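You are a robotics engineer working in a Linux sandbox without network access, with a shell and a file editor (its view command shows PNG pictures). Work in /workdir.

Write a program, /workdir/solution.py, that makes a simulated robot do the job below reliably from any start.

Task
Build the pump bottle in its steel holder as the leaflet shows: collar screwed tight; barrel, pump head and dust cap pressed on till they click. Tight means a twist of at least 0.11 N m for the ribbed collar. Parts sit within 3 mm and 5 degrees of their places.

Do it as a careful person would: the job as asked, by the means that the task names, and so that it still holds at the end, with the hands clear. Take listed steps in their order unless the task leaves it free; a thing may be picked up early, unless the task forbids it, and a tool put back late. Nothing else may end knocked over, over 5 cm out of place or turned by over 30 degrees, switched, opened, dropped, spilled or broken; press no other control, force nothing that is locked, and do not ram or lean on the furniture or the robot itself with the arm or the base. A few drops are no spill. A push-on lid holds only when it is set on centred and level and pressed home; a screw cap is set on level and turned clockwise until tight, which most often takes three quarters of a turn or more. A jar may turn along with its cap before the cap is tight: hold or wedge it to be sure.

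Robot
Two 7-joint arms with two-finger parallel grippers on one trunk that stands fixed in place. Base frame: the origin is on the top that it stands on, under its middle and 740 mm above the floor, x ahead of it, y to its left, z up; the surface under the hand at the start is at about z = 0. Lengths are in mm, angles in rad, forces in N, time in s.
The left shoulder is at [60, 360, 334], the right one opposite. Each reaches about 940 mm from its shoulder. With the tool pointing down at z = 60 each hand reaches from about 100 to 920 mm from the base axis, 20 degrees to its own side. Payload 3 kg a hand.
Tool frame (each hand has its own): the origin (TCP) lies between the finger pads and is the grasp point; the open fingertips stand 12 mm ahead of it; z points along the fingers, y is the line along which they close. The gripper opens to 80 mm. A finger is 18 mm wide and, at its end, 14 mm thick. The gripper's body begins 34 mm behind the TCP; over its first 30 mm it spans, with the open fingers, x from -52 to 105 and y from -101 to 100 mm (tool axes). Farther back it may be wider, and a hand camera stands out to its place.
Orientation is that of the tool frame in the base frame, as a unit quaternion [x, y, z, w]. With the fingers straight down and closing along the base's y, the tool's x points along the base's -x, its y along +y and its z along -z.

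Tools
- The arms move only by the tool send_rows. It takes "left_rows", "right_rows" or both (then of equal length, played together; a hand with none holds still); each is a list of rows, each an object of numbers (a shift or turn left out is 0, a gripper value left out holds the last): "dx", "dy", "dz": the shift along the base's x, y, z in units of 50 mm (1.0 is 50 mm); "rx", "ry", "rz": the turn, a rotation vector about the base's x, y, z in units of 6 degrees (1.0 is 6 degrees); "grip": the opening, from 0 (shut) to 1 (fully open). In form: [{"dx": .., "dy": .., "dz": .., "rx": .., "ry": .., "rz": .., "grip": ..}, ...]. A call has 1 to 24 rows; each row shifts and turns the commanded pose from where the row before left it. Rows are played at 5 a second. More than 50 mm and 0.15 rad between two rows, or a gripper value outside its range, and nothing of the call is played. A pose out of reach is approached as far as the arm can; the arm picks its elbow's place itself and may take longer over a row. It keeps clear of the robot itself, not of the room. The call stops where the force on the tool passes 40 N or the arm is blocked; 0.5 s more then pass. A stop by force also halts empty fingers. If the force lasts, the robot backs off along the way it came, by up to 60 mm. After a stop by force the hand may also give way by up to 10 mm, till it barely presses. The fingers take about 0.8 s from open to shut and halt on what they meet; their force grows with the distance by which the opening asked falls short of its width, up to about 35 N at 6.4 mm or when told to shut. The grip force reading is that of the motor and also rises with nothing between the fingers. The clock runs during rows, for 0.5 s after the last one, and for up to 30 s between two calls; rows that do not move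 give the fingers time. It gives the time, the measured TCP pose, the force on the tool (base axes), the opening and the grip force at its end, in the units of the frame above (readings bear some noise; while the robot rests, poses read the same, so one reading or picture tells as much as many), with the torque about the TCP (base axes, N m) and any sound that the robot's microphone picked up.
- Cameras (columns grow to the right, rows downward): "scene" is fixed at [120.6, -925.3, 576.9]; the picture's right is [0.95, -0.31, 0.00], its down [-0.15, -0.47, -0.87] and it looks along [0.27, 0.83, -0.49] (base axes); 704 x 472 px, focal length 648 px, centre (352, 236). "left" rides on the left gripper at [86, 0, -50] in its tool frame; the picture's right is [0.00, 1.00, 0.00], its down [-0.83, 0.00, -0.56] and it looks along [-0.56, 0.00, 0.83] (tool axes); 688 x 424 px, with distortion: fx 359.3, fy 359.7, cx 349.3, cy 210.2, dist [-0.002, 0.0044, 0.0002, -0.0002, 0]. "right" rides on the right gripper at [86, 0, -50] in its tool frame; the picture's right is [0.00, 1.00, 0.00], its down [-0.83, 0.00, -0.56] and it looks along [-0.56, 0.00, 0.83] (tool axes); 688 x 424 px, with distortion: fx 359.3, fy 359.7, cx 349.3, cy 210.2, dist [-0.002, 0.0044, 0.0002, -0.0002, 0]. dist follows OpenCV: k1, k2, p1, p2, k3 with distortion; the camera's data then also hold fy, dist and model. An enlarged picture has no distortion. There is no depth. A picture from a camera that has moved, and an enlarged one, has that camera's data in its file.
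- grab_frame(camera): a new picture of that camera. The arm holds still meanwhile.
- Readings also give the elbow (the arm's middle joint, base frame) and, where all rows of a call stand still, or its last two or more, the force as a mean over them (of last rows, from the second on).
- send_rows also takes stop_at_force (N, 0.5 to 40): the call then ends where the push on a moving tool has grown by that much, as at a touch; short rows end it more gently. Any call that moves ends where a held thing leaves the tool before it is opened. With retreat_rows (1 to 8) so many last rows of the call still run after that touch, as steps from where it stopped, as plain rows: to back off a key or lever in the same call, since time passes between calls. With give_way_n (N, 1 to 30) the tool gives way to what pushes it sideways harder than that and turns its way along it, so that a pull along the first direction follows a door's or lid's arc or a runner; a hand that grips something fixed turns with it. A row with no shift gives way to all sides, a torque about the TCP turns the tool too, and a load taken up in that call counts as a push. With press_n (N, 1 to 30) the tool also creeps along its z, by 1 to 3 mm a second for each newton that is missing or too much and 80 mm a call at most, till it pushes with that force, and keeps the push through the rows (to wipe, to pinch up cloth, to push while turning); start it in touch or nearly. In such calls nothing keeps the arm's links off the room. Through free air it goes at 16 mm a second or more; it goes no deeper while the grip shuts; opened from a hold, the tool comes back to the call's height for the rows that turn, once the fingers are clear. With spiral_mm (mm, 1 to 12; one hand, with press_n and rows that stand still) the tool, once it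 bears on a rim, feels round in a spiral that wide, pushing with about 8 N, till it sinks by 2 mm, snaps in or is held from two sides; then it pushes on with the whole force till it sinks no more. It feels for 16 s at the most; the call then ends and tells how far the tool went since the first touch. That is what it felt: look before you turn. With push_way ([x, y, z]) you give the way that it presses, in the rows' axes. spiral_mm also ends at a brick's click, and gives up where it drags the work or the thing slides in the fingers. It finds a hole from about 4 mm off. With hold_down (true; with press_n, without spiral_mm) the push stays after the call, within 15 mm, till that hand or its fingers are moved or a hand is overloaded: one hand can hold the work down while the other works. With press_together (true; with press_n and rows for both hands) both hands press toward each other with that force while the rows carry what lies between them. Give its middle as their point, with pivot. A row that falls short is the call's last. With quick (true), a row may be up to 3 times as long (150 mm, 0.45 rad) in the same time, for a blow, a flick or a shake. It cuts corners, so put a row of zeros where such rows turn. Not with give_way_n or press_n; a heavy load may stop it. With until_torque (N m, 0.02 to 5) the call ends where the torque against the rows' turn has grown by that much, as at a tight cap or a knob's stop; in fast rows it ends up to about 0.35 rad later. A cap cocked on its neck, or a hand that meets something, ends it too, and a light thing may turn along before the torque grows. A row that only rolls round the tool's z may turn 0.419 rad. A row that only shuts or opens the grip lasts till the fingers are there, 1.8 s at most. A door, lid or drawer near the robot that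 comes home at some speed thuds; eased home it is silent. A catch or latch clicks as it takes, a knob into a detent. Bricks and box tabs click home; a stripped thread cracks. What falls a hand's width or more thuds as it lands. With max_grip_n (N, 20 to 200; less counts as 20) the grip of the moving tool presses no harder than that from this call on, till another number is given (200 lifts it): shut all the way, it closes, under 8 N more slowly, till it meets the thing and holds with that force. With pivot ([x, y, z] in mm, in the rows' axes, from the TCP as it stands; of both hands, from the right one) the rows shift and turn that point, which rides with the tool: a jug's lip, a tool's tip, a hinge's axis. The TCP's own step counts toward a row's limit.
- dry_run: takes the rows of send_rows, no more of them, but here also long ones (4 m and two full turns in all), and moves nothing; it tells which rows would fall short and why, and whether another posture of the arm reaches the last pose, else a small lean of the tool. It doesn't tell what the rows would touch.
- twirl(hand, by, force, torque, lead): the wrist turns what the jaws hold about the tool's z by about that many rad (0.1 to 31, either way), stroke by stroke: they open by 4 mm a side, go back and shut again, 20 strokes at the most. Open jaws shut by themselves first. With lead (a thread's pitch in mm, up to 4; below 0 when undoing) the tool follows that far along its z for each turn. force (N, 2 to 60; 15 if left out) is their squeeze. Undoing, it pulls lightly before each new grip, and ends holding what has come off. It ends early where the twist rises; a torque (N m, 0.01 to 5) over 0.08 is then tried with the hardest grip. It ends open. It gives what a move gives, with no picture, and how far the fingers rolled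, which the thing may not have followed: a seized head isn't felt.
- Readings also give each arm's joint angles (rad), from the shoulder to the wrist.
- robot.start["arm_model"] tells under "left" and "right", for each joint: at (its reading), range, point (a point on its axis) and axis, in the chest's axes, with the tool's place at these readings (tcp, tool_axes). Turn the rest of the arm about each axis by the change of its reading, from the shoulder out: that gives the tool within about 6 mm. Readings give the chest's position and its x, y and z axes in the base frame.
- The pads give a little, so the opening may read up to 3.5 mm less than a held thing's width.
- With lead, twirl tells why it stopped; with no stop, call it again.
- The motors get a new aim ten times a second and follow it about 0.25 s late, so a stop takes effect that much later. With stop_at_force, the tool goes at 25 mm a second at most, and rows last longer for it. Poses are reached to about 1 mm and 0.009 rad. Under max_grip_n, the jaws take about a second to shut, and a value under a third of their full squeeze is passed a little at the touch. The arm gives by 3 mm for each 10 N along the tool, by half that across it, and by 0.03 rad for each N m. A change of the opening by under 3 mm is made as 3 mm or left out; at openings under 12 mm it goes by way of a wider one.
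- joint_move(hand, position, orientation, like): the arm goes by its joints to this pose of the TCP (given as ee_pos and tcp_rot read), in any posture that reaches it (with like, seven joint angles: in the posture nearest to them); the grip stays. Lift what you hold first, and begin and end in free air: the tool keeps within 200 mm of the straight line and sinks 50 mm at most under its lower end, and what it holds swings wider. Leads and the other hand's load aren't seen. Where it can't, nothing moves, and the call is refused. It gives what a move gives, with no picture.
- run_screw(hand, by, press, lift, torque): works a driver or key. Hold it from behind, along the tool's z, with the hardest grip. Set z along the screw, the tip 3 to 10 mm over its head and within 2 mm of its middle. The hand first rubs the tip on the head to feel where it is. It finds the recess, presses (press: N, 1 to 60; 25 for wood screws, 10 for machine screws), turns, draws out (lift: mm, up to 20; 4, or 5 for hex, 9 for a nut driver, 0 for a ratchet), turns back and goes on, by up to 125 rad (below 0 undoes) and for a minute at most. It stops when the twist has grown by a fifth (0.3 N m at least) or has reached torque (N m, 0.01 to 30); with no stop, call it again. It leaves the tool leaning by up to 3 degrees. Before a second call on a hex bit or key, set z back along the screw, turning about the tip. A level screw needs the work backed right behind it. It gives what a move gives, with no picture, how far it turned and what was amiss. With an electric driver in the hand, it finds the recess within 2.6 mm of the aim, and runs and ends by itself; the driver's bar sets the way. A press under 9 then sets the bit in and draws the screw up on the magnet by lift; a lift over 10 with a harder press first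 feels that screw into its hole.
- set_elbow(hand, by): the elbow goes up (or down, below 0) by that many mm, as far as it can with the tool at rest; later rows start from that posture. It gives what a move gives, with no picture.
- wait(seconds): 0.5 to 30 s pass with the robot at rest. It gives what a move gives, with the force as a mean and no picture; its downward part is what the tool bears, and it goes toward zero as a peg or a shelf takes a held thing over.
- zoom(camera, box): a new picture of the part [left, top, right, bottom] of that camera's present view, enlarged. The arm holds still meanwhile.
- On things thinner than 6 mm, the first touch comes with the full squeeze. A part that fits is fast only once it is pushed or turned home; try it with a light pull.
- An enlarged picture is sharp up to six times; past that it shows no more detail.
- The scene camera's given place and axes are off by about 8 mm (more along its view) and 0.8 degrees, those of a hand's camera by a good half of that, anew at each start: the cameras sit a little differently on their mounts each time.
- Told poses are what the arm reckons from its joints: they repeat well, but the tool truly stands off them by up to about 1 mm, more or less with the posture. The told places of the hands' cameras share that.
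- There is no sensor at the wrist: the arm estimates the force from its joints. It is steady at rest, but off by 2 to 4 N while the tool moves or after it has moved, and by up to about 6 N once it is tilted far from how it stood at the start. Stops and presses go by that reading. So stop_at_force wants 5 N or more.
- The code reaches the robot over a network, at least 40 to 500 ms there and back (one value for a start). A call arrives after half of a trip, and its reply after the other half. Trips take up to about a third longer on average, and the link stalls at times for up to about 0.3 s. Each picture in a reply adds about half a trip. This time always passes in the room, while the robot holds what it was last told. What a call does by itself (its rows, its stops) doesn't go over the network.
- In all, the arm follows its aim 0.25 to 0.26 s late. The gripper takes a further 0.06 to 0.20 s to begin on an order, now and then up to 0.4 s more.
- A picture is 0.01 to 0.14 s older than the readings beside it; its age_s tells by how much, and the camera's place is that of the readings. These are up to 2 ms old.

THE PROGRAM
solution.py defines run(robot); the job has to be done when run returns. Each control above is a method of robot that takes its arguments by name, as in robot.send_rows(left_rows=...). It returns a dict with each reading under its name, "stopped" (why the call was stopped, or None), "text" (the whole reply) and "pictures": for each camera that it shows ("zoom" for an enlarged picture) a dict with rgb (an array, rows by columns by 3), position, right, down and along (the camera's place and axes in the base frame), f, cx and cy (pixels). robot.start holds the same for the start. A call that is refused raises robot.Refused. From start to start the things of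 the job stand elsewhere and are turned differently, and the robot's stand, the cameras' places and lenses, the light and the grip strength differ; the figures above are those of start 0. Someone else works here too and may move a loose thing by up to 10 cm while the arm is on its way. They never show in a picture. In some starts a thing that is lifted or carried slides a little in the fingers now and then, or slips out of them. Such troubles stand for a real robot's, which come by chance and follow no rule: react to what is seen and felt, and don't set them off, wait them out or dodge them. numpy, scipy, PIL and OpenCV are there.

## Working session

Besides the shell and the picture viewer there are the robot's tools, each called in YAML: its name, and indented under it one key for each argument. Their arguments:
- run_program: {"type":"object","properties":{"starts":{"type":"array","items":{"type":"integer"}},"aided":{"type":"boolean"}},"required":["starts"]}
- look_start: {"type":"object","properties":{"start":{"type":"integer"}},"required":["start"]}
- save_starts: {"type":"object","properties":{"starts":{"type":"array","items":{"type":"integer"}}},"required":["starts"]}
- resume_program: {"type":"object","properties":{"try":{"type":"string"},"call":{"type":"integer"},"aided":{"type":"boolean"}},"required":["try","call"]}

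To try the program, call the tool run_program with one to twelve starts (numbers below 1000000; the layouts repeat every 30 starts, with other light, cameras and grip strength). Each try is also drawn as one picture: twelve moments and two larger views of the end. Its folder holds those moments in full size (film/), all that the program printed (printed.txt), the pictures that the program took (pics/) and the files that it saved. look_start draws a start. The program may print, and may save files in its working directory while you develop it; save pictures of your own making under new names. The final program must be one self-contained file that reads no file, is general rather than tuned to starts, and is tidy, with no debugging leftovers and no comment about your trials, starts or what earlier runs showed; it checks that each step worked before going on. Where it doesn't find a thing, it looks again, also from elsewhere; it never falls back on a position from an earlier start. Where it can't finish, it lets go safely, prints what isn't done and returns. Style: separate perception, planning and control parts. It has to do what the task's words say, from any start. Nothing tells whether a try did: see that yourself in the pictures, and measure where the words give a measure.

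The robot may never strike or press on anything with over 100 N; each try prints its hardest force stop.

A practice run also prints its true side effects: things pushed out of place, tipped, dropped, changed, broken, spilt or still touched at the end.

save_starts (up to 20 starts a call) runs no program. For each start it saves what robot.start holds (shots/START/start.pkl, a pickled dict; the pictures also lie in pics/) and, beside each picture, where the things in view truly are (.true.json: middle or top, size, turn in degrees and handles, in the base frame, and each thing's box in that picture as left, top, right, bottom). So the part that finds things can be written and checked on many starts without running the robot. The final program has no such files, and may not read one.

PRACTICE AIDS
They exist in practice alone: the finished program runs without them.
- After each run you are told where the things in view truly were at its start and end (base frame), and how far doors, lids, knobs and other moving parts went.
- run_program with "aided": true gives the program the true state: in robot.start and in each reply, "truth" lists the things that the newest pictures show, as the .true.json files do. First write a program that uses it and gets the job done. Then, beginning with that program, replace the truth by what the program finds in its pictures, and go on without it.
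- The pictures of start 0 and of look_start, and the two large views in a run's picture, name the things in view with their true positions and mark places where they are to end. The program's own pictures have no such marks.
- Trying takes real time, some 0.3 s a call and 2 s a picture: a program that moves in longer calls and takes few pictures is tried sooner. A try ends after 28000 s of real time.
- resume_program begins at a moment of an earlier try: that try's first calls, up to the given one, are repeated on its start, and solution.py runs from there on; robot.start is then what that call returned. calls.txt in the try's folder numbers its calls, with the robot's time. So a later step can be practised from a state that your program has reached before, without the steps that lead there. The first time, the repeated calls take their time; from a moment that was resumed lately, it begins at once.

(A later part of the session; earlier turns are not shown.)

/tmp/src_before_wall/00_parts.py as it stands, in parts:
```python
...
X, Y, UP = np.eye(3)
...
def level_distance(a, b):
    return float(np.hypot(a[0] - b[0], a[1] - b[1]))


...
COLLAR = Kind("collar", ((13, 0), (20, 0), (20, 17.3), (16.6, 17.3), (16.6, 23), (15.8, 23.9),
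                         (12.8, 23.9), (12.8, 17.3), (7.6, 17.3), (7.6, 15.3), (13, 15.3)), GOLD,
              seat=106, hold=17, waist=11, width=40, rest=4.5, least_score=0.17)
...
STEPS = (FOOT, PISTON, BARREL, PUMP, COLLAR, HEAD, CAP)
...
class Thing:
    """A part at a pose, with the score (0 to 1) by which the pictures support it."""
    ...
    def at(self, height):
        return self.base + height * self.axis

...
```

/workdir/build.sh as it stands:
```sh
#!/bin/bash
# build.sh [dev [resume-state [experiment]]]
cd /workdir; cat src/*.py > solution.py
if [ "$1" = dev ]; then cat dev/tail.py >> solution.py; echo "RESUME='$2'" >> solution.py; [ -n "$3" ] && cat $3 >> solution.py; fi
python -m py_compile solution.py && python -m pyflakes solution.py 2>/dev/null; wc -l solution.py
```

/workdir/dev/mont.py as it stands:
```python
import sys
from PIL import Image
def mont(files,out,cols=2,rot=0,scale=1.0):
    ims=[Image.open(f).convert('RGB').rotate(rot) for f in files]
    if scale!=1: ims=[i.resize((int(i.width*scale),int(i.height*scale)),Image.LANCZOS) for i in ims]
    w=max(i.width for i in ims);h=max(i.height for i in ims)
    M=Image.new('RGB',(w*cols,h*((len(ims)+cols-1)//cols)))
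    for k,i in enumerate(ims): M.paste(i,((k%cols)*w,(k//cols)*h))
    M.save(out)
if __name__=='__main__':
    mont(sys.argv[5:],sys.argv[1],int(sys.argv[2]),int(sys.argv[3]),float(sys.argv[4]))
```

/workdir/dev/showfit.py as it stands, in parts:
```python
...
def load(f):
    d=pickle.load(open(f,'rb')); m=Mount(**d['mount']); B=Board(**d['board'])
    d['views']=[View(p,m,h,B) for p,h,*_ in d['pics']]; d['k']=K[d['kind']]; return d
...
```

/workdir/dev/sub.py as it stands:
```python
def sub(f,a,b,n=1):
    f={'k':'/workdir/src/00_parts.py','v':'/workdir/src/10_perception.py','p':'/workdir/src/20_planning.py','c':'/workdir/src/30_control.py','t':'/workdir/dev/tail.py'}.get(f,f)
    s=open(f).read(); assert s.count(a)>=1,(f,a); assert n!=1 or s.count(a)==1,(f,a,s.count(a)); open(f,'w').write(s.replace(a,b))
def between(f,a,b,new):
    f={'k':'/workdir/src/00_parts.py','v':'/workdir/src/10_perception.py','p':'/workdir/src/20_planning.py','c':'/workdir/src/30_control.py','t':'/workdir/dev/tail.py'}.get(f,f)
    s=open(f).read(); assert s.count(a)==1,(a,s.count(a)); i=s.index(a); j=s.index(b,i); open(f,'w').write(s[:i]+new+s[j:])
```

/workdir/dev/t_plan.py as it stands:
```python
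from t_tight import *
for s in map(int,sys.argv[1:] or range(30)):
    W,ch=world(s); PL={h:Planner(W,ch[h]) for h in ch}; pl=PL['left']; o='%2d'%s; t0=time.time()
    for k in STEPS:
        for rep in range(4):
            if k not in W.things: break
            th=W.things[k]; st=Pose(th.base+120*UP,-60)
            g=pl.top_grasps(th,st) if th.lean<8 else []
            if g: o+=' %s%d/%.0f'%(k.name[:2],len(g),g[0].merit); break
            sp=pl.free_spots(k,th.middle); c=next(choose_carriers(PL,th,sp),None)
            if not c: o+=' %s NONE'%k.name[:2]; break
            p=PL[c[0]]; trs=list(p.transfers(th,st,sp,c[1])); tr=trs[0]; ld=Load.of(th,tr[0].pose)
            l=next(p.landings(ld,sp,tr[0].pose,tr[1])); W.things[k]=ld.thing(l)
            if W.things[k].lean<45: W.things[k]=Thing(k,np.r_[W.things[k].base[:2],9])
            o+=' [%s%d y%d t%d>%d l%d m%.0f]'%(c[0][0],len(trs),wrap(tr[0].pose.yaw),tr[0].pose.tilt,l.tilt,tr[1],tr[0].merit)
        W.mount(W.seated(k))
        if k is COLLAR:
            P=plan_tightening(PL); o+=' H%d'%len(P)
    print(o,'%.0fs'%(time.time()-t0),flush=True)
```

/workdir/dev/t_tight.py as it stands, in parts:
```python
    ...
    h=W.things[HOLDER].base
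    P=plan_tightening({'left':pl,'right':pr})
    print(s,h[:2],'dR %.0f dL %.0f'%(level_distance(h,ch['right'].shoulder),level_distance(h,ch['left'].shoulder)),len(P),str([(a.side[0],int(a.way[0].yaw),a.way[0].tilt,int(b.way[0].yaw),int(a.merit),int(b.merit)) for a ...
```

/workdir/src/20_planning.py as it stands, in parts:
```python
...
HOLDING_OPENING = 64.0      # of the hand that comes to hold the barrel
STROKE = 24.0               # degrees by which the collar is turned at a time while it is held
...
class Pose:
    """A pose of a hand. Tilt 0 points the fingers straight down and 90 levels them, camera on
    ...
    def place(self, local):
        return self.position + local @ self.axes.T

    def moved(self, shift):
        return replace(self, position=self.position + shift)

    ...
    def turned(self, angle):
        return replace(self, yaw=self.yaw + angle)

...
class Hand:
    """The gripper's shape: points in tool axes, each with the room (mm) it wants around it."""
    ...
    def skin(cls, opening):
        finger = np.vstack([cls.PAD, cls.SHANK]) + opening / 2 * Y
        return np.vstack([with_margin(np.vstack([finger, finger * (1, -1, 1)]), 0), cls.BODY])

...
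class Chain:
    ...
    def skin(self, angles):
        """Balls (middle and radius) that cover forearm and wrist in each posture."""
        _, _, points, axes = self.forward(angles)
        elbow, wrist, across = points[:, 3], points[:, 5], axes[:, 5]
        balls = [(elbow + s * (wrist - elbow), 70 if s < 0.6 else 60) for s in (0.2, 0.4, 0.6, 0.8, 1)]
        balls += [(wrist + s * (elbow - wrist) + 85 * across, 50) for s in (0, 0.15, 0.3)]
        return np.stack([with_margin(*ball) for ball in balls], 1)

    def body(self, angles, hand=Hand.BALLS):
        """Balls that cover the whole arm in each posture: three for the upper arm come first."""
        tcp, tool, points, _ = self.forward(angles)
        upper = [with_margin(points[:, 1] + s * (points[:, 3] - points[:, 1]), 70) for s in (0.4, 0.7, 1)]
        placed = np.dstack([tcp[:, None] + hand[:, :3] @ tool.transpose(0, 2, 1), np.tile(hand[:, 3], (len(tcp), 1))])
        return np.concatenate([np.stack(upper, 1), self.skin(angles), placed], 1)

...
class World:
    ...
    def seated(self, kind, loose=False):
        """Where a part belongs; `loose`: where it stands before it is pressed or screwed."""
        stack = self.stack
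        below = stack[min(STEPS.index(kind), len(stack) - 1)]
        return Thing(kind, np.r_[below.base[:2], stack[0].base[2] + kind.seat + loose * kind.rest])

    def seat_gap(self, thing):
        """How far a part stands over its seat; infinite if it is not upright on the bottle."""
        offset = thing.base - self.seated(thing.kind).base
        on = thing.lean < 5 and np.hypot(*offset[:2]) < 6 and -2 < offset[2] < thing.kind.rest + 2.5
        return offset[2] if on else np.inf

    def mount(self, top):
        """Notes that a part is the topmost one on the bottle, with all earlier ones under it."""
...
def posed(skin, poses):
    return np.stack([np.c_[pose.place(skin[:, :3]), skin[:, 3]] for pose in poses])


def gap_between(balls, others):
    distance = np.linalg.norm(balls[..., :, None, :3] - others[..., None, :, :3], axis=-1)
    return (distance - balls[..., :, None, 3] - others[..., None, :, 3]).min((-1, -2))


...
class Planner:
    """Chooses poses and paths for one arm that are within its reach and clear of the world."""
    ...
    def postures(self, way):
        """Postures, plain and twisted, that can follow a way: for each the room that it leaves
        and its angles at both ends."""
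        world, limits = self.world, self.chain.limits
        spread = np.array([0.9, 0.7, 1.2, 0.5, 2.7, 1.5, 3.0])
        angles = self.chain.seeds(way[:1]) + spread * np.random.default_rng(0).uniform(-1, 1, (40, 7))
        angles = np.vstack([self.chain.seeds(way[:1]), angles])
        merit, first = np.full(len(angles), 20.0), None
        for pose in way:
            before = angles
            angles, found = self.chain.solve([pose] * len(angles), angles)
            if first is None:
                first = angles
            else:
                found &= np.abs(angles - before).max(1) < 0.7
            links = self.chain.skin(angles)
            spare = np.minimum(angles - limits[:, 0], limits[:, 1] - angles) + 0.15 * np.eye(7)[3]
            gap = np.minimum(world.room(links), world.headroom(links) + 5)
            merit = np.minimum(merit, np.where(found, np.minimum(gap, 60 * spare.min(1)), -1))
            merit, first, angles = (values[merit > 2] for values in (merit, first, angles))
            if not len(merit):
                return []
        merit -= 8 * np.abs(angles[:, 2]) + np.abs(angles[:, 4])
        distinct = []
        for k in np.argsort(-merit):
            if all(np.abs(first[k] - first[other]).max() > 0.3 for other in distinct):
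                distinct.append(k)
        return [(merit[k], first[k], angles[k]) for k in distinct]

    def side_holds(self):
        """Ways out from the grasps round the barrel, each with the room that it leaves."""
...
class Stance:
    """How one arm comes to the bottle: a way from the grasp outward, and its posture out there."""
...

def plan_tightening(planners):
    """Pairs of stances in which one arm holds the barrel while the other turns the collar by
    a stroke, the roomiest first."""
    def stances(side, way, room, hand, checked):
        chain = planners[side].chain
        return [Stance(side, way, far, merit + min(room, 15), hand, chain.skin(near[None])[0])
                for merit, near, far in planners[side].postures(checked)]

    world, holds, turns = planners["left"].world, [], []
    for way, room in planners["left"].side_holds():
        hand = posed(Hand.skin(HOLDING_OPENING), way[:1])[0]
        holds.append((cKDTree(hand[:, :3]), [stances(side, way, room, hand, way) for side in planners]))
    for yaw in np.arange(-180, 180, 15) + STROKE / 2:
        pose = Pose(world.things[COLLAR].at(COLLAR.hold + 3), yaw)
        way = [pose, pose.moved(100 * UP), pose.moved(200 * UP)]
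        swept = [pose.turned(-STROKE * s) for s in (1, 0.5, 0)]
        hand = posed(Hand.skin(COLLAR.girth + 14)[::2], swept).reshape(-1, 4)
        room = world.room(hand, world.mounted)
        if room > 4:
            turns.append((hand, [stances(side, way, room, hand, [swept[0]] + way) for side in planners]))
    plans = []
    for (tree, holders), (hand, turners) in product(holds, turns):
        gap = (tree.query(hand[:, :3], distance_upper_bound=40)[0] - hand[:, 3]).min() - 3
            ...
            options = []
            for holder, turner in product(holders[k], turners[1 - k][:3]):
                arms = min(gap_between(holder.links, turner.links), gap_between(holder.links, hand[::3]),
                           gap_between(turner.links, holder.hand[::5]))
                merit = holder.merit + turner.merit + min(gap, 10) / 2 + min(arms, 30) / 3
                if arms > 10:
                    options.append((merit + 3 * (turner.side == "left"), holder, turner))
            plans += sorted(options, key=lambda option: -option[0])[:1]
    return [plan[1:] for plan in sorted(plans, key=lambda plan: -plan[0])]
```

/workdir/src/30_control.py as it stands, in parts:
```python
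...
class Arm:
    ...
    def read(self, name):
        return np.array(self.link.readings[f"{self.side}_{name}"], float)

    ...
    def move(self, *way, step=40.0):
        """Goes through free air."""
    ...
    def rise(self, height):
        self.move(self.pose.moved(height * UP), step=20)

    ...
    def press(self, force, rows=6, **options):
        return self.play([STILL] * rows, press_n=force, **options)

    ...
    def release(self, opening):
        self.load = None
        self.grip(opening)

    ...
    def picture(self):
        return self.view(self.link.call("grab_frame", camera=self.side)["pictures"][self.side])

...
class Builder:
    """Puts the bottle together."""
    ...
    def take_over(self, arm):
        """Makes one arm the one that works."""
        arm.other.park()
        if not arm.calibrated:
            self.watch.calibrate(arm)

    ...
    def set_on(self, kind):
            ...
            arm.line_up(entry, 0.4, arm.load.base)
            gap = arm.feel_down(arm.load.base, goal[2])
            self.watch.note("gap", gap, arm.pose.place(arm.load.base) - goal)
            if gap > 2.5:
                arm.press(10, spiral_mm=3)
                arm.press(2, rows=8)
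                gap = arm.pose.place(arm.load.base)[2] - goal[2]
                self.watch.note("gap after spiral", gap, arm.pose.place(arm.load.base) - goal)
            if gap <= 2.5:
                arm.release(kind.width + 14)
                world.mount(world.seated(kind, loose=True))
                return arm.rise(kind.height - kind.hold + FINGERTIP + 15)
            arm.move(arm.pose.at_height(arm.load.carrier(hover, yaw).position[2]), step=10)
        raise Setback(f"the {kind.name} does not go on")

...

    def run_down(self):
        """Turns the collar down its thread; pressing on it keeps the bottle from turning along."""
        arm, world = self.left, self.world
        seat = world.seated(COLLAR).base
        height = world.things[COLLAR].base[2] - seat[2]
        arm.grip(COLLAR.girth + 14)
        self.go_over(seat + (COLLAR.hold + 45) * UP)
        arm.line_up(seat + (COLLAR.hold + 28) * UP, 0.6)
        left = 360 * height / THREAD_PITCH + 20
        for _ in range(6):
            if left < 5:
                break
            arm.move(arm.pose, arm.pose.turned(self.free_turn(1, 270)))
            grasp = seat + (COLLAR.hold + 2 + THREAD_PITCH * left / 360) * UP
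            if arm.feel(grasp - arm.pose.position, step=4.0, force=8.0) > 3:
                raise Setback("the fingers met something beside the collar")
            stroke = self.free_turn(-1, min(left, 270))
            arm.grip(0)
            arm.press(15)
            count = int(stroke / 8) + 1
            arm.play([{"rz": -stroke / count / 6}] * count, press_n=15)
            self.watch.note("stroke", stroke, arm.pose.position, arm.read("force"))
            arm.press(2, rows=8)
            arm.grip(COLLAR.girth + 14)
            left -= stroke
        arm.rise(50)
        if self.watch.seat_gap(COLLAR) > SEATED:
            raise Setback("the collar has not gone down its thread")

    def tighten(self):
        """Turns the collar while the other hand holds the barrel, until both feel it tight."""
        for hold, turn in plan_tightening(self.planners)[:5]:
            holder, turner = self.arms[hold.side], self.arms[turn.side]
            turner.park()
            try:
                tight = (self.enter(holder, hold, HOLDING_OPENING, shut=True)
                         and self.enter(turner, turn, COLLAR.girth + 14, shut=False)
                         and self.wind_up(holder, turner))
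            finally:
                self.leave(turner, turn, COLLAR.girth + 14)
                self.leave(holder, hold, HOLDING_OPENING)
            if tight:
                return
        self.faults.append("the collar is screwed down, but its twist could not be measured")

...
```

```bash
cd /workdir && python - <<'E'
exec(open('dev/sub.py').read())
sub('c','''                world.mount(world.seated(kind, loose=True))
''','''                world.mount(Thing(kind, np.r_[(placed if level_distance(placed, goal) > 1.5 else goal)[:2], goal[2]]))
''')
sub('c','''            if gap <= 2.5:
                arm.release(''','''            if gap <= 2.5:
                placed = arm.pose.place(arm.load.base)
                arm.release(''')
between('p','''def plan_tightening(planners):''','''    return [plan[1:] for''','''def plan_tightening(planners, tilts):
    """Pairs of stances in which one arm holds the barrel while the other turns the collar by
    a stroke, with its hand at one of the tilts; the roomiest first."""
    def stances(way, room, hand, checked, shares):
        """For each arm. The links are those at the given shares of the way out."""
        return [[Stance(side, way, far, merit + min(room, 15), hand,
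                        planner.chain.body(near + np.outer(shares, far - near), Hand.BALLS[-2:]).reshape(-1, 4))
                 for merit, near, far in planner.postures(checked)] for side, planner in planners.items()]

    world, holds, turns = planners["left"].world, [], []
    for way, room in planners["left"].side_holds():
        hand = posed(Hand.skin(HOLDING_OPENING), way[:1])[0]
        holds.append((cKDTree(hand[:, :3]), stances(way, room, hand, way, [0])))
    for yaw, tilt in product(np.arange(-180, 180, 15) + STROKE / 2, tilts):
        pose = Pose(world.things[COLLAR].at(COLLAR.hold + 3 - min(abs(tilt) / 5, 7)), yaw, tilt)
        way = [pose, pose.moved(80 * UP), pose.moved(160 * UP)]
        swept = [pose.turned(-STROKE * s) for s in (1, 0.5, 0)]
        hand = posed(Hand.skin(COLLAR.girth + 14)[::2], swept).reshape(-1, 4)
        room = world.room(hand, world.mounted)
        if room > 4:
            turns.append((hand, stances(way, room, hand, [swept[0]] + way, [0, 0.5, 1])))
    plans = []
    for (tree, holders), (hand, turners) in product(holds, turns):
        pairs = [pair for k in range(2) for pair in product(holders[k][:6], turners[1 - k][:3])]
        gap = (tree.query(hand[:, :3], distance_upper_bound=40)[0] - hand[:, 3]).min() - 3 if pairs else 0
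        options = []
        for holder, turner in pairs if gap > 3 else ():
            arms = min(gap_between(holder.links, turner.links), gap_between(holder.links, hand[::3]),
                       gap_between(turner.links, holder.hand[::5]))
            merit = holder.merit + turner.merit + min(gap, 10) / 2 + min(arms, 45) / 3
            if arms > 10:
                options.append((merit + 3 * (turner.side == "left"), holder, turner))
        plans += sorted(options, key=lambda option: -option[0])[:1]
''')
sub('dev/t_tight.py','''    P=plan_tightening({'left':pl,'right':pr})
    print(s,h[:2],'dR %.0f dL %.0f'%(level_distance(h,ch['right'].shoulder),level_distance(h,ch['left'].shoulder)),len(P),str([(a.side[0],int(a.way[0].yaw),a.way[0].tilt,int(b.way[0].yaw),int(a.merit),int(b.merit)) for a,b in P[:3]]).replace(' ',''),'%.0fs'%(time.time()-t0),flush=True)''','''    for tilts in ((0,),(-35,35)):
      P=plan_tightening({'left':pl,'right':pr},tilts)
      print(s,h[:2],'dR %.0f'%(level_distance(h,ch['right'].shoulder)),len(P),str([(a.side[0],int(a.way[0].yaw),a.way[0].tilt,int(b.way[0].yaw),b.way[0].tilt,int(a.merit),int(b.merit),int(gap_between(a.links,b.links))) for a,b in P[:3]]).replace(' ','').replace("'",''),'%.0fs'%(time.time()-t0),flush=True)
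      if len(P)>5: break''')
sub('dev/t_plan.py','plan_tightening(PL)','plan_tightening(PL,(0,))')
E
./build.sh; cd dev; nproc; (python t_tight.py 0 1 2 3 4 5 6 7 8 9 > /tmp/a1 & python t_tight.py 10 11 12 13 14 15 16 17 18 19 > /tmp/a2 & python t_tight.py 20 21 22 23 24 25 26 27 28 29 > /tmp/a3; wait); cat /tmp/a1 /tmp/a2 /tmp/a3 | grep -v missing
```

```text
2094 solution.py
2
0 [ 380. -191.] dR 362 22 [(r,105,-70,-63,0,33,34,51),(r,90,-70,-78,0,30,34,61),(l,-120,-70,72,0,33,34,91)] 7s
1 [ 281. -227.] dR 258 7 [(r,120,-70,-48,0,30,34,53),(r,105,-70,-63,0,27,34,49),(r,120,-70,132,0,25,34,63)] 4s
2 [ 323. -107.] dR 365 15 [(l,-135,-70,57,0,33,34,79),(l,-120,-70,72,0,33,34,84),(l,-105,-70,87,0,32,34,81)] 6s
3 [ 363. -269.] dR 316 12 [(l,-120,-70,72,0,33,20,51),(r,-60,-70,132,0,13,34,79),(r,-60,-70,-48,0,13,34,79)] 5s
4 [ 316. -143.] dR 335 19 [(r,120,-70,-48,0,32,34,53),(r,105,-70,-63,0,30,34,60),(r,135,-70,-33,0,31,34,41)] 7s
5 [278. -15.] dR 408 12 [(r,120,-70,-48,0,33,34,60),(r,105,-70,-63,0,29,34,70),(l,-120,-70,72,0,32,34,67)] 6s
6 [ 216. -156.] dR 257 7 [(r,135,-70,-33,0,31,34,43),(r,150,-70,-18,0,25,34,49),(r,135,-70,147,0,22,34,63)] 5s
7 [ 289. -202.] dR 278 21 [(r,135,-70,-33,0,28,34,47),(r,120,-70,-48,0,26,34,47),(r,150,-70,-18,0,26,34,49)] 7s
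8 [316. -58.] dR 396 24 [(r,120,-70,-48,0,33,34,53),(r,105,-70,-63,0,32,34,67),(r,135,-70,-33,0,33,34,38)] 9s
9 [ 326. -225.] dR 298 14 [(l,-135,-70,57,0,33,22,42),(r,-45,-70,147,0,14,34,96),(r,-60,-70,132,0,14,34,82)] 5s
10 [267. -81.] dR 347 8 [(r,120,-70,-48,0,32,34,59),(l,-120,-70,72,0,33,32,79),(l,-90,-70,102,0,29,32,78)] 5s
11 [ 283. -242.] dR 252 8 [(r,120,-70,-48,0,30,34,50),(r,105,-70,-63,0,28,34,47),(r,135,-70,-33,0,27,34,52)] 5s
12 [ 272. -275.] dR 228 8 [(r,120,-70,-48,0,29,34,47),(r,105,-70,-63,0,28,34,44),(r,120,-70,132,0,25,34,58)] 5s
13 [ 282. -297.] dR 231 8 [(r,120,-70,-48,0,27,34,53),(r,135,-70,-33,0,28,34,32),(r,150,-70,-18,0,28,34,23)] 5s
14 [187. -78.] dR 309 14 [(r,135,-70,-33,0,31,34,48),(r,150,-70,-18,0,33,34,36),(r,150,-70,162,0,26,34,63)] 6s
15 [ 316. -230.] dR 287 19 [(r,105,-70,-63,0,31,34,58),(r,120,-70,-48,0,30,34,46),(r,135,-70,-33,0,26,34,54)] 6s
16 [ 180. -223.] dR 182 1 [(r,-165,-70,-153,0,19,25,38)] 2s
16 [ 180. -223.] dR 182 0 [] 6s
17 [ 230. -189.] dR 241 6 [(r,165,-70,-3,0,28,34,33),(r,-180,-70,12,0,28,34,21),(r,165,-70,177,0,26,34,41)] 5s
18 [ 377. -140.] dR 386 20 [(r,105,-70,-63,0,33,34,54),(r,120,-70,-48,0,33,34,39),(l,-120,-70,72,0,33,34,88)] 7s
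19 [ 288. -188.] dR 286 20 [(r,120,-70,-48,0,31,34,51),(r,135,-70,-33,0,30,34,42),(r,105,-70,-63,0,25,34,62)] 7s
20 [ 233. -206.] dR 231 10 [(r,135,-70,-33,0,29,34,52),(r,150,-70,-18,0,27,34,51),(r,120,-70,-48,0,25,34,50)] 6s
21 [ 234. -117.] dR 299 13 [(r,150,-70,-18,0,30,34,45),(r,165,-70,-3,0,26,34,52),(r,-180,-70,12,0,20,34,71)] 6s
22 [ 247. -120.] dR 304 6 [(r,135,-70,-33,0,33,34,38),(r,120,-70,-48,0,29,34,48),(r,135,-70,147,0,27,34,63)] 5s
23 [ 230. -200.] dR 233 11 [(r,135,-70,-33,0,29,34,53),(r,150,-70,-18,0,27,34,52),(r,120,-70,-48,0,23,34,59)] 6s
24 [ 283. -122.] dR 326 25 [(r,120,-70,-48,0,33,34,53),(r,135,-70,-33,0,28,34,47),(l,-135,-70,57,0,33,24,80)] 8s
25 [ 310. -282.] dR 262 13 [(r,105,-70,-63,0,30,34,55),(r,120,-70,-48,0,29,34,43),(r,90,-70,-78,0,26,34,60)] 5s
26 [ 267. -105.] dR 329 12 [(r,120,-70,-48,0,32,34,56),(l,-120,-70,72,0,33,25,81),(l,-105,-70,87,0,32,25,79)] 6s
27 [ 347. -278.] dR 298 9 [(r,90,-70,-78,0,32,34,47),(r,-60,-70,132,0,13,34,82),(r,-75,-70,-63,0,13,34,71)] 5s
28 [ 327. -135.] dR 349 15 [(r,135,-70,-33,0,31,34,40),(l,-135,-70,57,0,33,32,84),(r,120,-70,-48,0,30,34,46)] 7s
29 [ 291. -207.] dR 277 21 [(r,120,-70,-48,0,30,34,55),(r,135,-70,-33,0,28,34,43),(r,105,-70,-63,0,27,34,56)] 6s
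```

```bash
cd /workdir/dev && cat > t_16.py <<'E'
from t_tight import *
W,ch=world(int(sys.argv[1])); PL={h:Planner(W,ch[h]) for h in ch}
for k in STEPS[:5]: W.mount(W.seated(k))
for way,room in PL['left'].side_holds():
    print('hold',way[0].yaw,way[0].tilt,int(room),{s[0]:[int(m) for m,_,_ in p.postures(way)][:3] for s,p in PL.items()})
for tilt in (0,-25,25,-45,45):
  o=''
  for yaw in np.arange(-180,180,15)+12:
    pose=Pose(W.things[COLLAR].at(COLLAR.hold+3-min(abs(tilt)/5,7)),yaw,tilt); way=[pose,pose.moved(80*UP),pose.moved(160*UP)]
    swept=[pose.turned(-STROKE*s) for s in (1,.5,0)]; hand=posed(Hand.skin(54)[::2],swept).reshape(-1,4); room=W.room(hand,W.mounted)
    if room>4: o+=' %d:%s'%(yaw,''.join(s[0] for s,p in PL.items() if p.postures([swept[0]]+way)))
  print('turn',tilt,o)
E
python t_16.py 16
```

```text
hold -180 -70 27 {'l': [18, 16, 13], 'r': [19, 17, 15]}
hold -165 -70 29 {'l': [18, 16, 13], 'r': [19, 17, 14]}
hold -150 -70 39 {'l': [18, 15, 13], 'r': [19, 17, 15]}
hold -135 -70 39 {'l': [18, 15, 14], 'r': [19, 17, 17]}
hold -120 -70 39 {'l': [17, 14, 14], 'r': [19, 17, 16]}
hold -105 -70 39 {'l': [17, 15, 12], 'r': [18, 16, 9]}
hold -90 -70 39 {'l': [], 'r': [8, 4, 3]}
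hold -75 -70 37 {'l': [], 'r': [3, 1]}
hold 60 88 9 {'l': [17, 14, 13], 'r': [19, 16, 16]}
hold 75 88 9 {'l': [16, 6], 'r': [19, 16, 16]}
hold 90 88 9 {'l': [], 'r': [4]}
hold 105 88 9 {'l': [], 'r': []}
hold 165 -70 25 {'l': [19, 16, 14], 'r': [19, 17, 15]}
turn 0  -153:l -138:l -123:l -108:l -93:l
turn -25  -168:l -153:l -138:l -123:l -108:l -93:l -78:l
turn 25  12:l 27:l 42:lr 57:lr 72:lr 87:l 102:l 117:l
turn -45  -168:lr -153:lr -138:lr -123:lr -108:lr -93:lr -78:lr -63:l
turn 45  12:lr 27:lr 42:lr 57:lr 72:lr 87:lr 102:lr 117:l
```

```bash
cd /workdir && python - <<'E'
exec(open('dev/sub.py').read())
sub('p','def plan_tightening(planners, tilts):','def plan_tightening(planners):')
sub('p','a stroke, with its hand at one of the tilts; the roomiest first.','a stroke, the roomiest first.')
sub('p','''    for yaw, tilt in product(np.arange(-180, 180, 15) + STROKE / 2, tilts):
        pose = Pose(world.things[COLLAR].at(COLLAR.hold + 3 - min(abs(tilt) / 5, 7)), yaw, tilt)
''','''    for yaw in np.arange(-180, 180, 15) + STROKE / 2:
        pose = Pose(world.things[COLLAR].at(COLLAR.hold + 3), yaw)
''')
sub('p','product(holders[k][:6], turners[1 - k][:3])','product(holders[k][:10], turners[1 - k][:4])')
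sub('p','uniform(-1, 1, (40, 7))','uniform(-1, 1, (60, 7))')
sub('dev/t_tight.py','in ((0,),(-35,35))','in (0,)'); sub('dev/t_tight.py',',tilts)',')'); sub('dev/t_plan.py','plan_tightening(PL,(0,))','plan_tightening(PL)')
sub('c','''    def run_down(self):
''','''    def run_down(self, force=15, beyond=20):
''')
sub('c','''THREAD_PITCH + 20
''','''THREAD_PITCH + beyond
''')
sub('c','arm.press(15)','arm.press(force)'); sub('c','press_n=15)','press_n=force)')
sub('c','''        self.faults.append("the collar is screwed down''','''        self.take_over(self.left)
        self.run_down(force=24, beyond=180)
        self.faults.append("the collar is screwed down''')
E
cat > dev/x_tight.py <<'E'
def build(self):
    self.tighten(); print(self.faults); print(self.watch.seat_gap(COLLAR))
Builder.build=build
E
./build.sh dev /workdir/runs/032_start16/state_tighten_345.pkl dev/x_tight.py; cd dev; python t_tight.py 16 17 6
```

```text
2171 solution.py
16 [ 180. -223.] dR 182 2 [(r,-165,-70,-153,0.0,19,25,39),(r,-150,-70,-138,0.0,19,26,14)] 2s
17 [ 230. -189.] dR 241 8 [(r,165,-70,-3,0.0,29,34,31),(r,-180,-70,12,0.0,28,34,21),(r,165,-70,177,0.0,26,34,41)] 4s
6 [ 216. -156.] dR 257 7 [(r,135,-70,-33,0.0,31,34,43),(r,150,-70,-18,0.0,25,34,47),(r,150,-70,162,0.0,22,34,65)] 4s
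```

resume_program:
  try: "032_start16"
  call: 345
  aided: true

```text
start 16: the program ran to its end; ended at 684 s after 165 calls; force stops 0; side effects: none; picture: runs/034_start16/film.png
truly, at the start (base frame, mm): steel bottle holder middle [180.0, -223.0, 18.0], turned 170.0 degrees; bottle foot middle [275.0, -169.0, 24.0], turned -65.0 degrees; piston middle [157.0, -60.0, 16.0], turned -42.0 degrees; pump middle [222.0, -144.0, 32.0], turned -74.0 degrees; frosted barrel middle [341.0, -132.0, 29.0], turned 176.0 degrees; ribbed collar middle [264.0, -241.0, 21.0], turned -104.0 degrees; pump head middle [402.0, -15.0, 22.0], turned -55.0 degrees; dust cap middle [356.0, -269.0, 27.0], turned -52.0 degrees; pump bottle leaflet middle [534.0, -53.0, 133.0], turned -89.0 degrees; pump kit board middle [287.0, -70.0, 12.0], turned -90.0 degrees
truly, at the end (base frame, mm): steel bottle holder middle [180.0, -224.0, 18.0], turned 170.0 degrees; bottle foot middle [180.0, -223.0, 34.0], turned -77.0 degrees; piston middle [180.0, -224.0, 50.0], turned -175.0 degrees; pump middle [180.0, -224.0, 130.0], turned -117.0 degrees; frosted barrel middle [180.0, -223.0, 82.0], turned -1.0 degrees; ribbed collar middle [180.0, -223.0, 128.0], turned 179.0 degrees; pump head middle [402.0, -15.0, 22.0], turned -55.0 degrees; dust cap middle [356.0, -269.0, 27.0], turned -52.0 degrees; pump kit board middle [287.0, -70.0, 12.0], turned -90.0 degrees; pump bottle leaflet middle [534.0, -53.0, 133.0], turned -89.0 degrees
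end call 500 clock 683.9 real 316 think 5 rss 160
```

```bash
cd /workdir && grep -v twist runs/034_start16/out.txt | cut -c1-200; grep twist runs/034_start16/out.txt | awk '{printf "%s %s %s| ",$3,$4,""}' | cut -c1-900; echo; grep -v "send_rows left 1 \|dry_run" runs/034_start16/log.txt | awk '{$2="";$3="";print}' | cut -c1-330 | head -70
```

```text
   !! 404 ['the left wrist leant on something, up to 41 N:']
   !! 405 ['the left wrist leant on something, up to 15 N:']
   !! 420 ['the left wrist leant on something, up to 41 N:', 'hardest press of base, trunk or arm so far:33 N']
   !! 421 ['the left wrist leant on something, up to 6 N:', 'hardest press of base, trunk or arm so far:33 N']
    439 stroke 10.0 [ 180.  -227.3  133. ] [-0.9  0.2 22.7]
    448 stroke 0.0 [ 180.5 -227.5  132.7] [-0.1  2.8 24.6]
    457 stroke 0.0 [ 180.3 -226.4  130.2] [ 0.4  1.9 23.7]
    466 stroke 0.0 [ 180.4 -226.9  133.1] [ 0.6  2.2 23.8]
    475 stroke 0.0 [ 180.4 -225.6  128.5] [-1.5  1.3 23.7]
    484 stroke 0.0 [ 180.5 -227.1  135.6] [ 0.3  4.  21.6]
   #0 494 examine collar [ 179.97 -223.52  116.07] d [ 0.12  1.   -0.43] l0.0 s0.43 x0.62 err [-0.03 -0.52  0.02]
   #1 500 examine collar [ 179.88 -223.65  115.88] d [-0.1  -0.13 -0.62] l0.0 s0.43 x0.59 err [-0.12 -0.65 -0.17]
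0.8835985491153622
end call 500 clock 683.9 real 316 think 5 rss 160
is screwed | 

347   send_rows left 4 [ 192.3 -188.8 320.4] -109.4 -15.0 -0.3 [1.2, 1.0, -0.6] 54.2 q0.8,-0.0,0.5,2.2,0.2,0.8,-0.8
348   joint_move left 0 [429.9 359.1 419.6] -0.3 -0.0 -0.1 [0.1, 0.2, -1.4] 54.2 q0.0,-0.6,0.0,2.4,0.0,1.3,-0.0
349   send_rows right 1 [-238. -785.3 420.3] -124.9 -0.0 0.3 [-1.2, -0.5, 2.4] 64.1 q-2.1,-0.1,-0.1,2.0,-0.0,1.3,0.0
350   joint_move right 0 [ 31. -810.1 414.2] -69.6 4.9 9.7 [-1.6, -1.5, -0.5] 64.1 q-1.4,-0.3,-0.3,2.1,0.0,1.4,-0.4
351   joint_move right 0 [ 243.8 -695.8 405.2] -11.3 -0.5 23.3 [-2.0, -1.3, -1.2] 64.1 q-0.7,-0.4,-0.4,2.2,0.1,1.6,-0.9
352   joint_move right 0 [ 340.3 -505.6 397.3] 55.1 -21.3 32.0 [-1.2, -1.7, 0.7] 64.1 q-0.0,-0.5,-0.6,2.3,0.2,1.7,-1.4
353   joint_move right 0 [ 309.1 -324.3 394.1] 123.7 -49.3 24.1 [-0.6, -2.8, 0.4] 64.1 q0.6,-0.6,-0.7,2.4,0.2,1.9,-1.8
354   joint_move right 0 [ 195.4 -223.9 398.5] -179.7 -70.2 -0.0 [0.1, -3.0, 0.2] 64.1 q1.3,-0.7,-0.9,2.5,0.3,2.0,-2.3
356   send_rows right 13 [ 196.4 -224. 203.4] 179.7 -69.9 0.0 [-2.8, 0.2, 2.4] 64.1 q1.7,-0.2,-1.3,2.7,0.3,1.6,-2.8
357   send_rows right 17 {'stop_at_force': 9.0} [ 195.5 -224.2 118.6] 179.6 -69.9 0.0 [-1.7, -1.3, -0.7] 64.1 q1.5,0.5,-1.0,2.6,0.6,1.6,-3.3
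358   send_rows right 6 {'stop_at_force': 9.0} [ 186. -224.2 93.8] 179.6 -69.9 0.0 [-1.6, 0.2, 1.3] 64.1 q1.5,0.6,-0.9,2.6,0.7,1.6,-3.4
359   send_rows right 1 [ 186.1 -224.2 93.6] 179.7 -69.8 0.1 [-1.6, 0.0, 1.3] 39.1 q1.5,0.6,-0.9,2.6,0.7,1.6,-3.4
360   joint_move left 0 [404.3 252.5 342.7] -29.6 14.0 -12.2 [-0.7, 0.9, 0.4] 54.2 q0.4,-0.4,-0.2,2.4,0.1,1.4,-0.3
361   joint_move left 0 [337.8 166.3 276.2] -54.8 23.4 -27.2 [1.1, -0.2, -1.6] 54.2 q0.8,-0.2,-0.3,2.4,0.2,1.5,-0.6
361   REFUSED left [ 180. -223. 296.] [ 1.33 0.18 0.04 1.94 -0.01 1.03 -1.3 ] joint_move was refused: it found no way there; nothing moved
361   REFUSED left [321. -44. 340.] [ 1.16 -0.06 -0.18 2.08 0.05 1.36 -1.36] joint_move was refused: it found no way there; nothing moved
362   joint_move left 0 [435.6 2.8 478.8] -77.0 -11.2 -9.2 [0.0, -0.3, -0.4] 54.2 q1.0,-0.2,-0.3,1.9,0.2,1.3,-0.7
362   REFUSED left [ 180. -223. 296.] [ 1.33 0.18 0.04 1.94 -0.01 1.03 -1.3 ] joint_move was refused: it found no way there; nothing moved
362   REFUSED left [ 353. -109. 238.] [ 1.24 0.23 -0.19 1.99 -0.13 1.13 -0.6 ] joint_move was refused: it found no way there; nothing moved
362   REFUSED left [ 222. -236. 685.] [ 1.17 -0.12 0.12 1.56 0.09 0.99 -0.88] joint_move was refused: it found no way there; nothing moved
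363   joint_move left 0 [470.4 193.5 454.7] -38.8 -4.5 -7.8 [-1.0, -0.7, -0.1] 54.2 q0.5,-0.4,-0.2,2.2,0.1,1.3,-0.3
364   joint_move left 0 [430.4 359.2 420.5] 0.1 -0.2 0.1 [0.9, -1.1, -0.4] 54.2 q-0.0,-0.6,0.0,2.4,0.0,1.3,0.0
365   send_rows right 1 [ 186. -224.2 93.6] 179.7 -69.9 0.1 [-1.2, -0.2, 1.6] 64.1 q1.5,0.6,-0.9,2.6,0.7,1.6,-3.4
366   send_rows right 22 [ 196. -224.4 398.9] -180.0 -69.8 -0.2 [-1.3, 1.6, 0.0] 64.1 q1.3,-0.7,-0.9,2.5,0.3,2.0,-2.3
367   joint_move right 0 [ 301.3 -322.6 393.7] 124.1 -49.4 23.5 [-2.5, 0.3, -0.6] 64.1 q0.6,-0.6,-0.7,2.5,0.2,1.9,-1.8
368   joint_move right 0 [ 328.2 -494.9 394.6] 56.1 -22.2 31.6 [-2.7, -1.2, -1.1] 64.1 q-0.1,-0.5,-0.5,2.4,0.2,1.7,-1.4
369   joint_move right 0 [ 235.1 -673.1 400.9] -10.7 -1.2 23.9 [0.0, -0.8, 1.0] 64.1 q-0.8,-0.4,-0.4,2.3,0.1,1.6,-0.9
370   joint_move right 0 [ 34. -778.6 410.8] -69.3 4.7 10.0 [-0.7, -0.1, 0.9] 64.1 q-1.4,-0.4,-0.2,2.2,0.0,1.4,-0.4
371   joint_move right 0 [-216.2 -752.8 419.8] -124.7 0.1 0.1 [1.0, -1.6, 1.9] 64.1 q-2.2,-0.3,0.0,2.1,0.0,1.3,-0.0
372   joint_move right 0 [ 101.1 -768.8 226.8] -83.1 28.9 11.6 [-1.0, 1.4, 0.0] 64.1 q-1.9,0.0,0.4,2.3,0.1,1.4,-0.2
373   joint_move right 0 [ 331.6 -546. 180.8] -47.8 45.3 40.4 [-0.5, 0.6, 0.4] 64.1 q-2.0,0.3,1.1,2.4,0.2,1.4,-0.4
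374   joint_move right 0 [ 325.1 -286.3 280.2] 120.1 -59.6 61.3 [-1.1, -0.9, -1.1] 64.1 q-1.7,0.8,1.6,2.4,0.2,1.7,-1.1
375   joint_move right 0 [ 195.1 -220.2 398.8] -164.6 -69.7 -0.1 [-1.0, 1.3, 0.3] 64.1 q-1.3,1.1,2.0,2.5,0.1,2.1,-1.9
377   send_rows right 14 [ 195.5 -219.6 204.2] -165.1 -70.3 -0.1 [-0.7, -2.3, 0.9] 64.1 q-1.1,1.1,1.5,2.6,-0.3,1.8,-2.2
378   send_rows right 18 {'stop_at_force': 9.0} [ 195. -220.1 118. ] -165.1 -70.3 -0.1 [-2.1, 0.4, 2.6] 64.1 q-1.0,1.1,1.2,2.6,-0.5,1.6,-2.2
379   send_rows right 6 {'stop_at_force': 9.0} [ 185.8 -221.7 92.8] -165.1 -70.2 -0.0 [-1.4, -1.1, 0.4] 64.1 q-0.9,1.1,1.1,2.6,-0.5,1.6,-2.2
380   send_rows right 1 [ 185.8 -221.8 92.8] -165.3 -70.2 -0.1 [-1.5, -1.0, 0.6] 38.9 q-0.9,1.1,1.1,2.6,-0.5,1.6,-2.2
381   joint_move left 0 [466.6 46.1 549.1] -67.6 -21.9 21.5 [1.2, -1.2, -1.4] 54.2 q0.6,-0.4,0.1,2.1,-0.1,0.9,-0.6
382   joint_move left 0 [ 193.9 -232.7 700.4] -135.8 -19.5 57.3 [-0.7, -2.0, -2.0] 54.2 q1.1,-0.3,0.2,1.9,-0.1,0.5,-1.1
382   REFUSED left [ 180. -223. 296.] [ 1.33 0.18 0.04 1.94 -0.01 1.03 -1.3 ] joint_move was refused: it found no way there; nothing moved
383   joint_move left 0 [ 259.9 -225.7 688.5] -123.7 -29.8 54.0 [-1.2, 0.1, -0.5] 54.2 q1.1,-0.2,0.1,1.9,0.0,0.5,-1.2
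383   REFUSED left [ 180. -223. 296.] [ 1.33 0.18 0.04 1.94 -0.01 1.03 -1.3 ] joint_move was refused: it found no way there; nothing moved
384   joint_move left 0 [ 205. -232.2 384.6] -136.5 -14.6 23.9 [-0.2, -0.5, -2.6] 54.2 q1.1,-0.1,0.2,2.2,0.1,0.5,-1.2
384   REFUSED left [ 180. -223. 296.] [ 1.33 0.18 0.04 1.94 -0.01 1.03 -1.3 ] joint_move was refused: it found no way there; nothing moved
385   joint_move left 0 [ 141.7 -188.9 330.2] -139.1 -5.0 5.7 [0.9, 0.9, -0.7] 54.2 q1.1,-0.0,0.3,2.2,0.0,0.9,-1.0
385   REFUSED left [ 180. -223. 296.] [ 1.33 0.18 0.04 1.94 -0.01 1.03 -1.3 ] joint_move was refused: it found no way there; nothing moved
385   REFUSED left [ 169. -242. 326.] [ 1.19 0.04 0.19 2.17 0.11 0.54 -1.09] joint_move was refused: it found no way there; nothing moved
386   joint_move left 0 [412.8 55.9 385.9] -69.5 -2.5 3.0 [-1.1, 0.9, -1.1] 54.2 q0.6,-0.3,0.1,2.3,0.0,1.1,-0.5
387   joint_move left 0 [429.7 360.9 420. ] 0.1 -0.2 -0.2 [-0.6, 1.1, 0.2] 54.2 q0.0,-0.6,-0.0,2.4,0.0,1.3,0.0
388   send_rows right 1 [ 185.8 -221.7 92.7] -165.1 -70.2 -0.0 [-1.4, -1.1, 0.3] 63.8 q-0.9,1.1,1.1,2.6,-0.5,1.6,-2.2
389   send_rows right 22 [ 195.4 -220.9 398.7] -165.2 -70.1 -0.0 [-2.0, -0.8, -0.8] 63.8 q-1.3,1.1,2.0,2.5,0.1,2.1,-1.9
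390   joint_move right 0 [ 323.9 -389. 235.2] 122.0 -55.7 49.2 [-3.3, -0.4, -1.6] 63.8 q-1.7,0.7,1.4,2.4,-0.1,1.8,-1.5
391   joint_move right 0 [ 131.3 -700.1 192.7] -7.4 24.7 41.1 [-1.1, -1.8, 0.5] 63.8 q-2.1,0.2,0.8,2.3,-0.2,1.5,-1.1
392   joint_move right 0 [ -30.3 -775.3 271.8] -65.9 26.2 8.0 [1.4, -3.0, -0.5] 63.8 q-2.3,-0.0,0.5,2.2,-0.1,1.4,-0.6
393   joint_move right 0 [-215.7 -753.6 420.5] -124.8 -0.1 0.1 [0.2, -1.9, -1.1] 63.8 q-2.2,-0.3,0.0,2.1,0.0,1.3,-0.0
394   joint_move right 0 [ 109.1 -762.9 237.8] -80.1 29.1 9.9 [-1.3, -0.4, 1.4] 63.8 q-2.0,0.0,0.5,2.3,0.1,1.4,-0.2
395   joint_move right 0 [ 325.2 -529.7 188.4] -41.3 46.5 36.9 [-2.2, -2.3, -0.2] 63.8 q-1.9,0.3,1.1,2.4,0.2,1.5,-0.4
396   joint_move right 0 [ 341. -348.3 243.1] 53.1 -1.3 70.6 [-1.5, 0.2, 0.6] 63.8 q-1.7,0.5,1.4,2.4,0.1,1.7,-0.9
397   joint_move right 0 [ 273.9 -238.2 322.8] 163.0 -70.1 41.6 [-3.4, 0.2, -0.4] 63.8 q-1.4,0.8,1.7,2.4,0.1,2.0,-1.5
398   joint_move right 0 [ 193.1 -216.3 398.8] -149.8 -69.9 -0.1 [-0.7, -0.5, -0.2] 63.8 q-1.1,1.0,2.0,2.4,0.1,2.2,-2.1
400   send_rows right 14 [ 193.5 -216.3 203.5] -149.9 -70.1 0.1 [-1.4, -2.5, 1.9] 63.8 q-0.9,1.0,1.5,2.6,-0.3,1.8,-2.3
401   send_rows right 17 {'stop_at_force': 9.0} [ 193.2 -216.7 119.1] -149.9 -70.1 0.1 [-0.4, -0.9, 1.2] 63.8 q-0.8,1.1,1.2,2.5,-0.5,1.7,-2.3
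402   send_rows right 6 {'stop_at_force': 9.0} [ 185.2 -220.5 92.7] -150.0 -70.0 0.0 [-2.2, -0.8, 2.1] 63.8 q-0.7,1.1,1.1,2.5,-0.6,1.7,-2.3
403   send_rows right 1 [ 185.3 -220.4 92.7] -150.4 -70.0 0.1 [-1.1, -1.0, 2.5] 39.1 q-0.8,1.1,1.1,2.5,-0.6,1.7,-2.3
404   joint_move left 0 [425.1 223.2 539.3] -44.6 -11.1 -3.7 [0.2, -0.2, -1.3] 54.2 q0.6,-0.6,-0.2,2.2,-0.0,1.4,-0.4 stopped (left hand): the arm was blocked (hand on something ['the left wrist leant on something, up to 41 N:']
405   joint_move left 0 [430.1 360.7 420.3] 0.3 0.0 -0.2 [2.4, -0.9, -1.2] 54.2 q-0.0,-0.6,-0.0,2.4,0.0,1.3,0.0 ['the left wrist leant on something, up to 15 N:']
406   send_rows right 1 [ 185.2 -220.4 92.6] -150.4 -70.0 0.1 [-1.4, -0.3, 1.9] 64.1 q-0.8,1.1,1.1,2.5,-0.6,1.7,-2.3
407   send_rows right 22 [ 193.8 -216.7 398.4] -149.9 -69.8 0.2 [0.3, -1.5, -1.7] 64.1 q-1.1,1.0,2.0,2.4,0.1,2.2,-2.1
408   joint_move right 0 [ 333.6 -376.6 248.1] 134.6 -55.1 48.9 [-2.9, -1.0, 0.7] 64.1 q-1.6,0.6,1.4,2.3,-0.1,1.9,-1.6
409   joint_move right 0 [ 184.8 -708.7 223.4] 4.8 25.5 39.5 [-1.1, 0.7, -0.7] 64.1 q-1.9,0.2,0.8,2.2,-0.3,1.6,-1.2
```

```bash
cd /workdir && grep "^404\|^420\|^419\|^421" runs/034_start16/log.txt | cut -c1-250; cat > dev/x_room.py <<'E'
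def build(self):
    arm=self.left; arm.rise(110)
    arm.move(Pose(np.array([230.,0,380]),-60)); arm.move(Pose(np.array([250.,100,400]),0,-40))
    for yaw,tilt in ((0,-40),(0,-75),(45,-75),(80,-70),(-45,-75),(-80,-70)):
        with suppress(Setback):
            arm.move(Pose(np.array([330.,100,400]),yaw,tilt))
        arm.picture(); print(arm.pose)
Builder.build=build
E
./build.sh dev /workdir/runs/032_start16/state_tighten_345.pkl dev/x_room.py
```

```text
404 552.3 0/5 joint_move left 0  [425.1 223.2 539.3] -44.6 -11.1 -3.7 [0.2, -0.2, -1.3] 54.2 q0.6,-0.6,-0.2,2.2,-0.0,1.4,-0.4 stopped (left hand): the arm was blocked (hand on something  ['the left wrist leant on something, up to 41 N:']
419 586.5 0/3 send_rows right 1  [ 186.5 -221.7   93. ] -164.9 -70.2 0.1 [-1.6, -0.8, 0.1] 38.9 q-1.0,1.3,1.2,2.6,-0.7,1.7,-2.1  
420 588.5 0/6 joint_move left 0  [449.2 183.7 544.1] -54.0 -15.2 4.1 [-0.1, 0.8, -2.3] 54.2 q0.5,-0.6,-0.1,2.1,0.0,1.3,-0.5 stopped (left hand): the arm was blocked (hand on something  ['the left wrist leant on something, up to 41 N:', 'hardest press
421 590.2 0/5 joint_move left 0  [430.3 360.1 419.5] 0.5 0.0 -0.1 [0.5, 0.5, -1.7] 54.2 q-0.0,-0.6,0.0,2.4,0.0,1.3,0.0  ['the left wrist leant on something, up to 6 N:', 'hardest press of base, trunk or arm so far:33 N']
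2176 solution.py
```

resume_program:
  try: "032_start16"
  call: 345
  aided: true

```text
start 16: the program ran to its end; ended at 451 s after 15 calls; force stops 0; side effects: none; picture: runs/035_start16/film.png
truly, at the start (base frame, mm): steel bottle holder middle [180.0, -223.0, 18.0], turned 170.0 degrees; bottle foot middle [275.0, -169.0, 24.0], turned -65.0 degrees; piston middle [157.0, -60.0, 16.0], turned -42.0 degrees; pump middle [222.0, -144.0, 32.0], turned -74.0 degrees; frosted barrel middle [341.0, -132.0, 29.0], turned 176.0 degrees; ribbed collar middle [264.0, -241.0, 21.0], turned -104.0 degrees; pump head middle [402.0, -15.0, 22.0], turned -55.0 degrees; dust cap middle [356.0, -269.0, 27.0], turned -52.0 degrees; pump bottle leaflet middle [534.0, -53.0, 133.0], turned -89.0 degrees; pump kit board middle [287.0, -70.0, 12.0], turned -90.0 degrees
truly, at the end (base frame, mm): steel bottle holder middle [180.0, -224.0, 18.0], turned 170.0 degrees; bottle foot middle [181.0, -223.0, 34.0], turned -73.0 degrees; piston middle [181.0, -223.0, 50.0], turned -171.0 degrees; pump middle [181.0, -224.0, 130.0], turned -113.0 degrees; frosted barrel middle [181.0, -223.0, 82.0], turned 3.0 degrees; ribbed collar middle [181.0, -223.0, 128.0], turned -162.0 degrees; pump head middle [402.0, -15.0, 22.0], turned -55.0 degrees; dust cap middle [356.0, -269.0, 27.0], turned -52.0 degrees; pump bottle leaflet middle [534.0, -53.0, 133.0], turned -89.0 degrees; pump kit board middle [287.0, -70.0, 12.0], turned -90.0 degrees
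end call 360 clock 450.7 real 13 think 0 rss 110
```

```bash
cd /workdir && cut -c1-150 runs/035_start16/out.txt; ls runs/035_start16/pics/*.png | tail -8; python dev/mont.py /tmp/m.png 3 0 0.75 $(ls runs/035_start16/pics/*left.png | tail -6)
```

```text
Pose(position=array([330.3,  99.5, 400.3]), yaw=np.float64(0.10780228801013436), tilt=np.float64(-39.77029354560891), roll=np.float64(-0.0389922879143
Pose(position=array([329.9, 100.2, 399.5]), yaw=np.float64(-0.1606778606612096), tilt=np.float64(-75.2978619183162), roll=np.float64(-0.02072890476910
Pose(position=array([329. , 100.2, 399.7]), yaw=np.float64(43.39752072689963), tilt=np.float64(-74.99010204984214), roll=np.float64(0.2915583567675487
Pose(position=array([330.3,  99.7, 400.8]), yaw=np.float64(79.86010854073457), tilt=np.float64(-69.96046596310575), roll=np.float64(-0.335418694844080
Pose(position=array([331. ,  99.9, 399.7]), yaw=np.float64(-45.32088355094757), tilt=np.float64(-75.14676004259874), roll=np.float64(0.140299211596657
Pose(position=array([329.8, 100.6, 399.4]), yaw=np.float64(-79.81613692466487), tilt=np.float64(-69.58321418353235), roll=np.float64(0.142430605391835
end call 360 clock 450.7 real 13 think 0 rss 110
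runs/035_start16/pics/388_zoom.png
runs/035_start16/pics/393_left.png
runs/035_start16/pics/395_left.png
runs/035_start16/pics/397_left.png
runs/035_start16/pics/399_left.png
runs/035_start16/pics/401_left.png
runs/035_start16/pics/403_left.png
```

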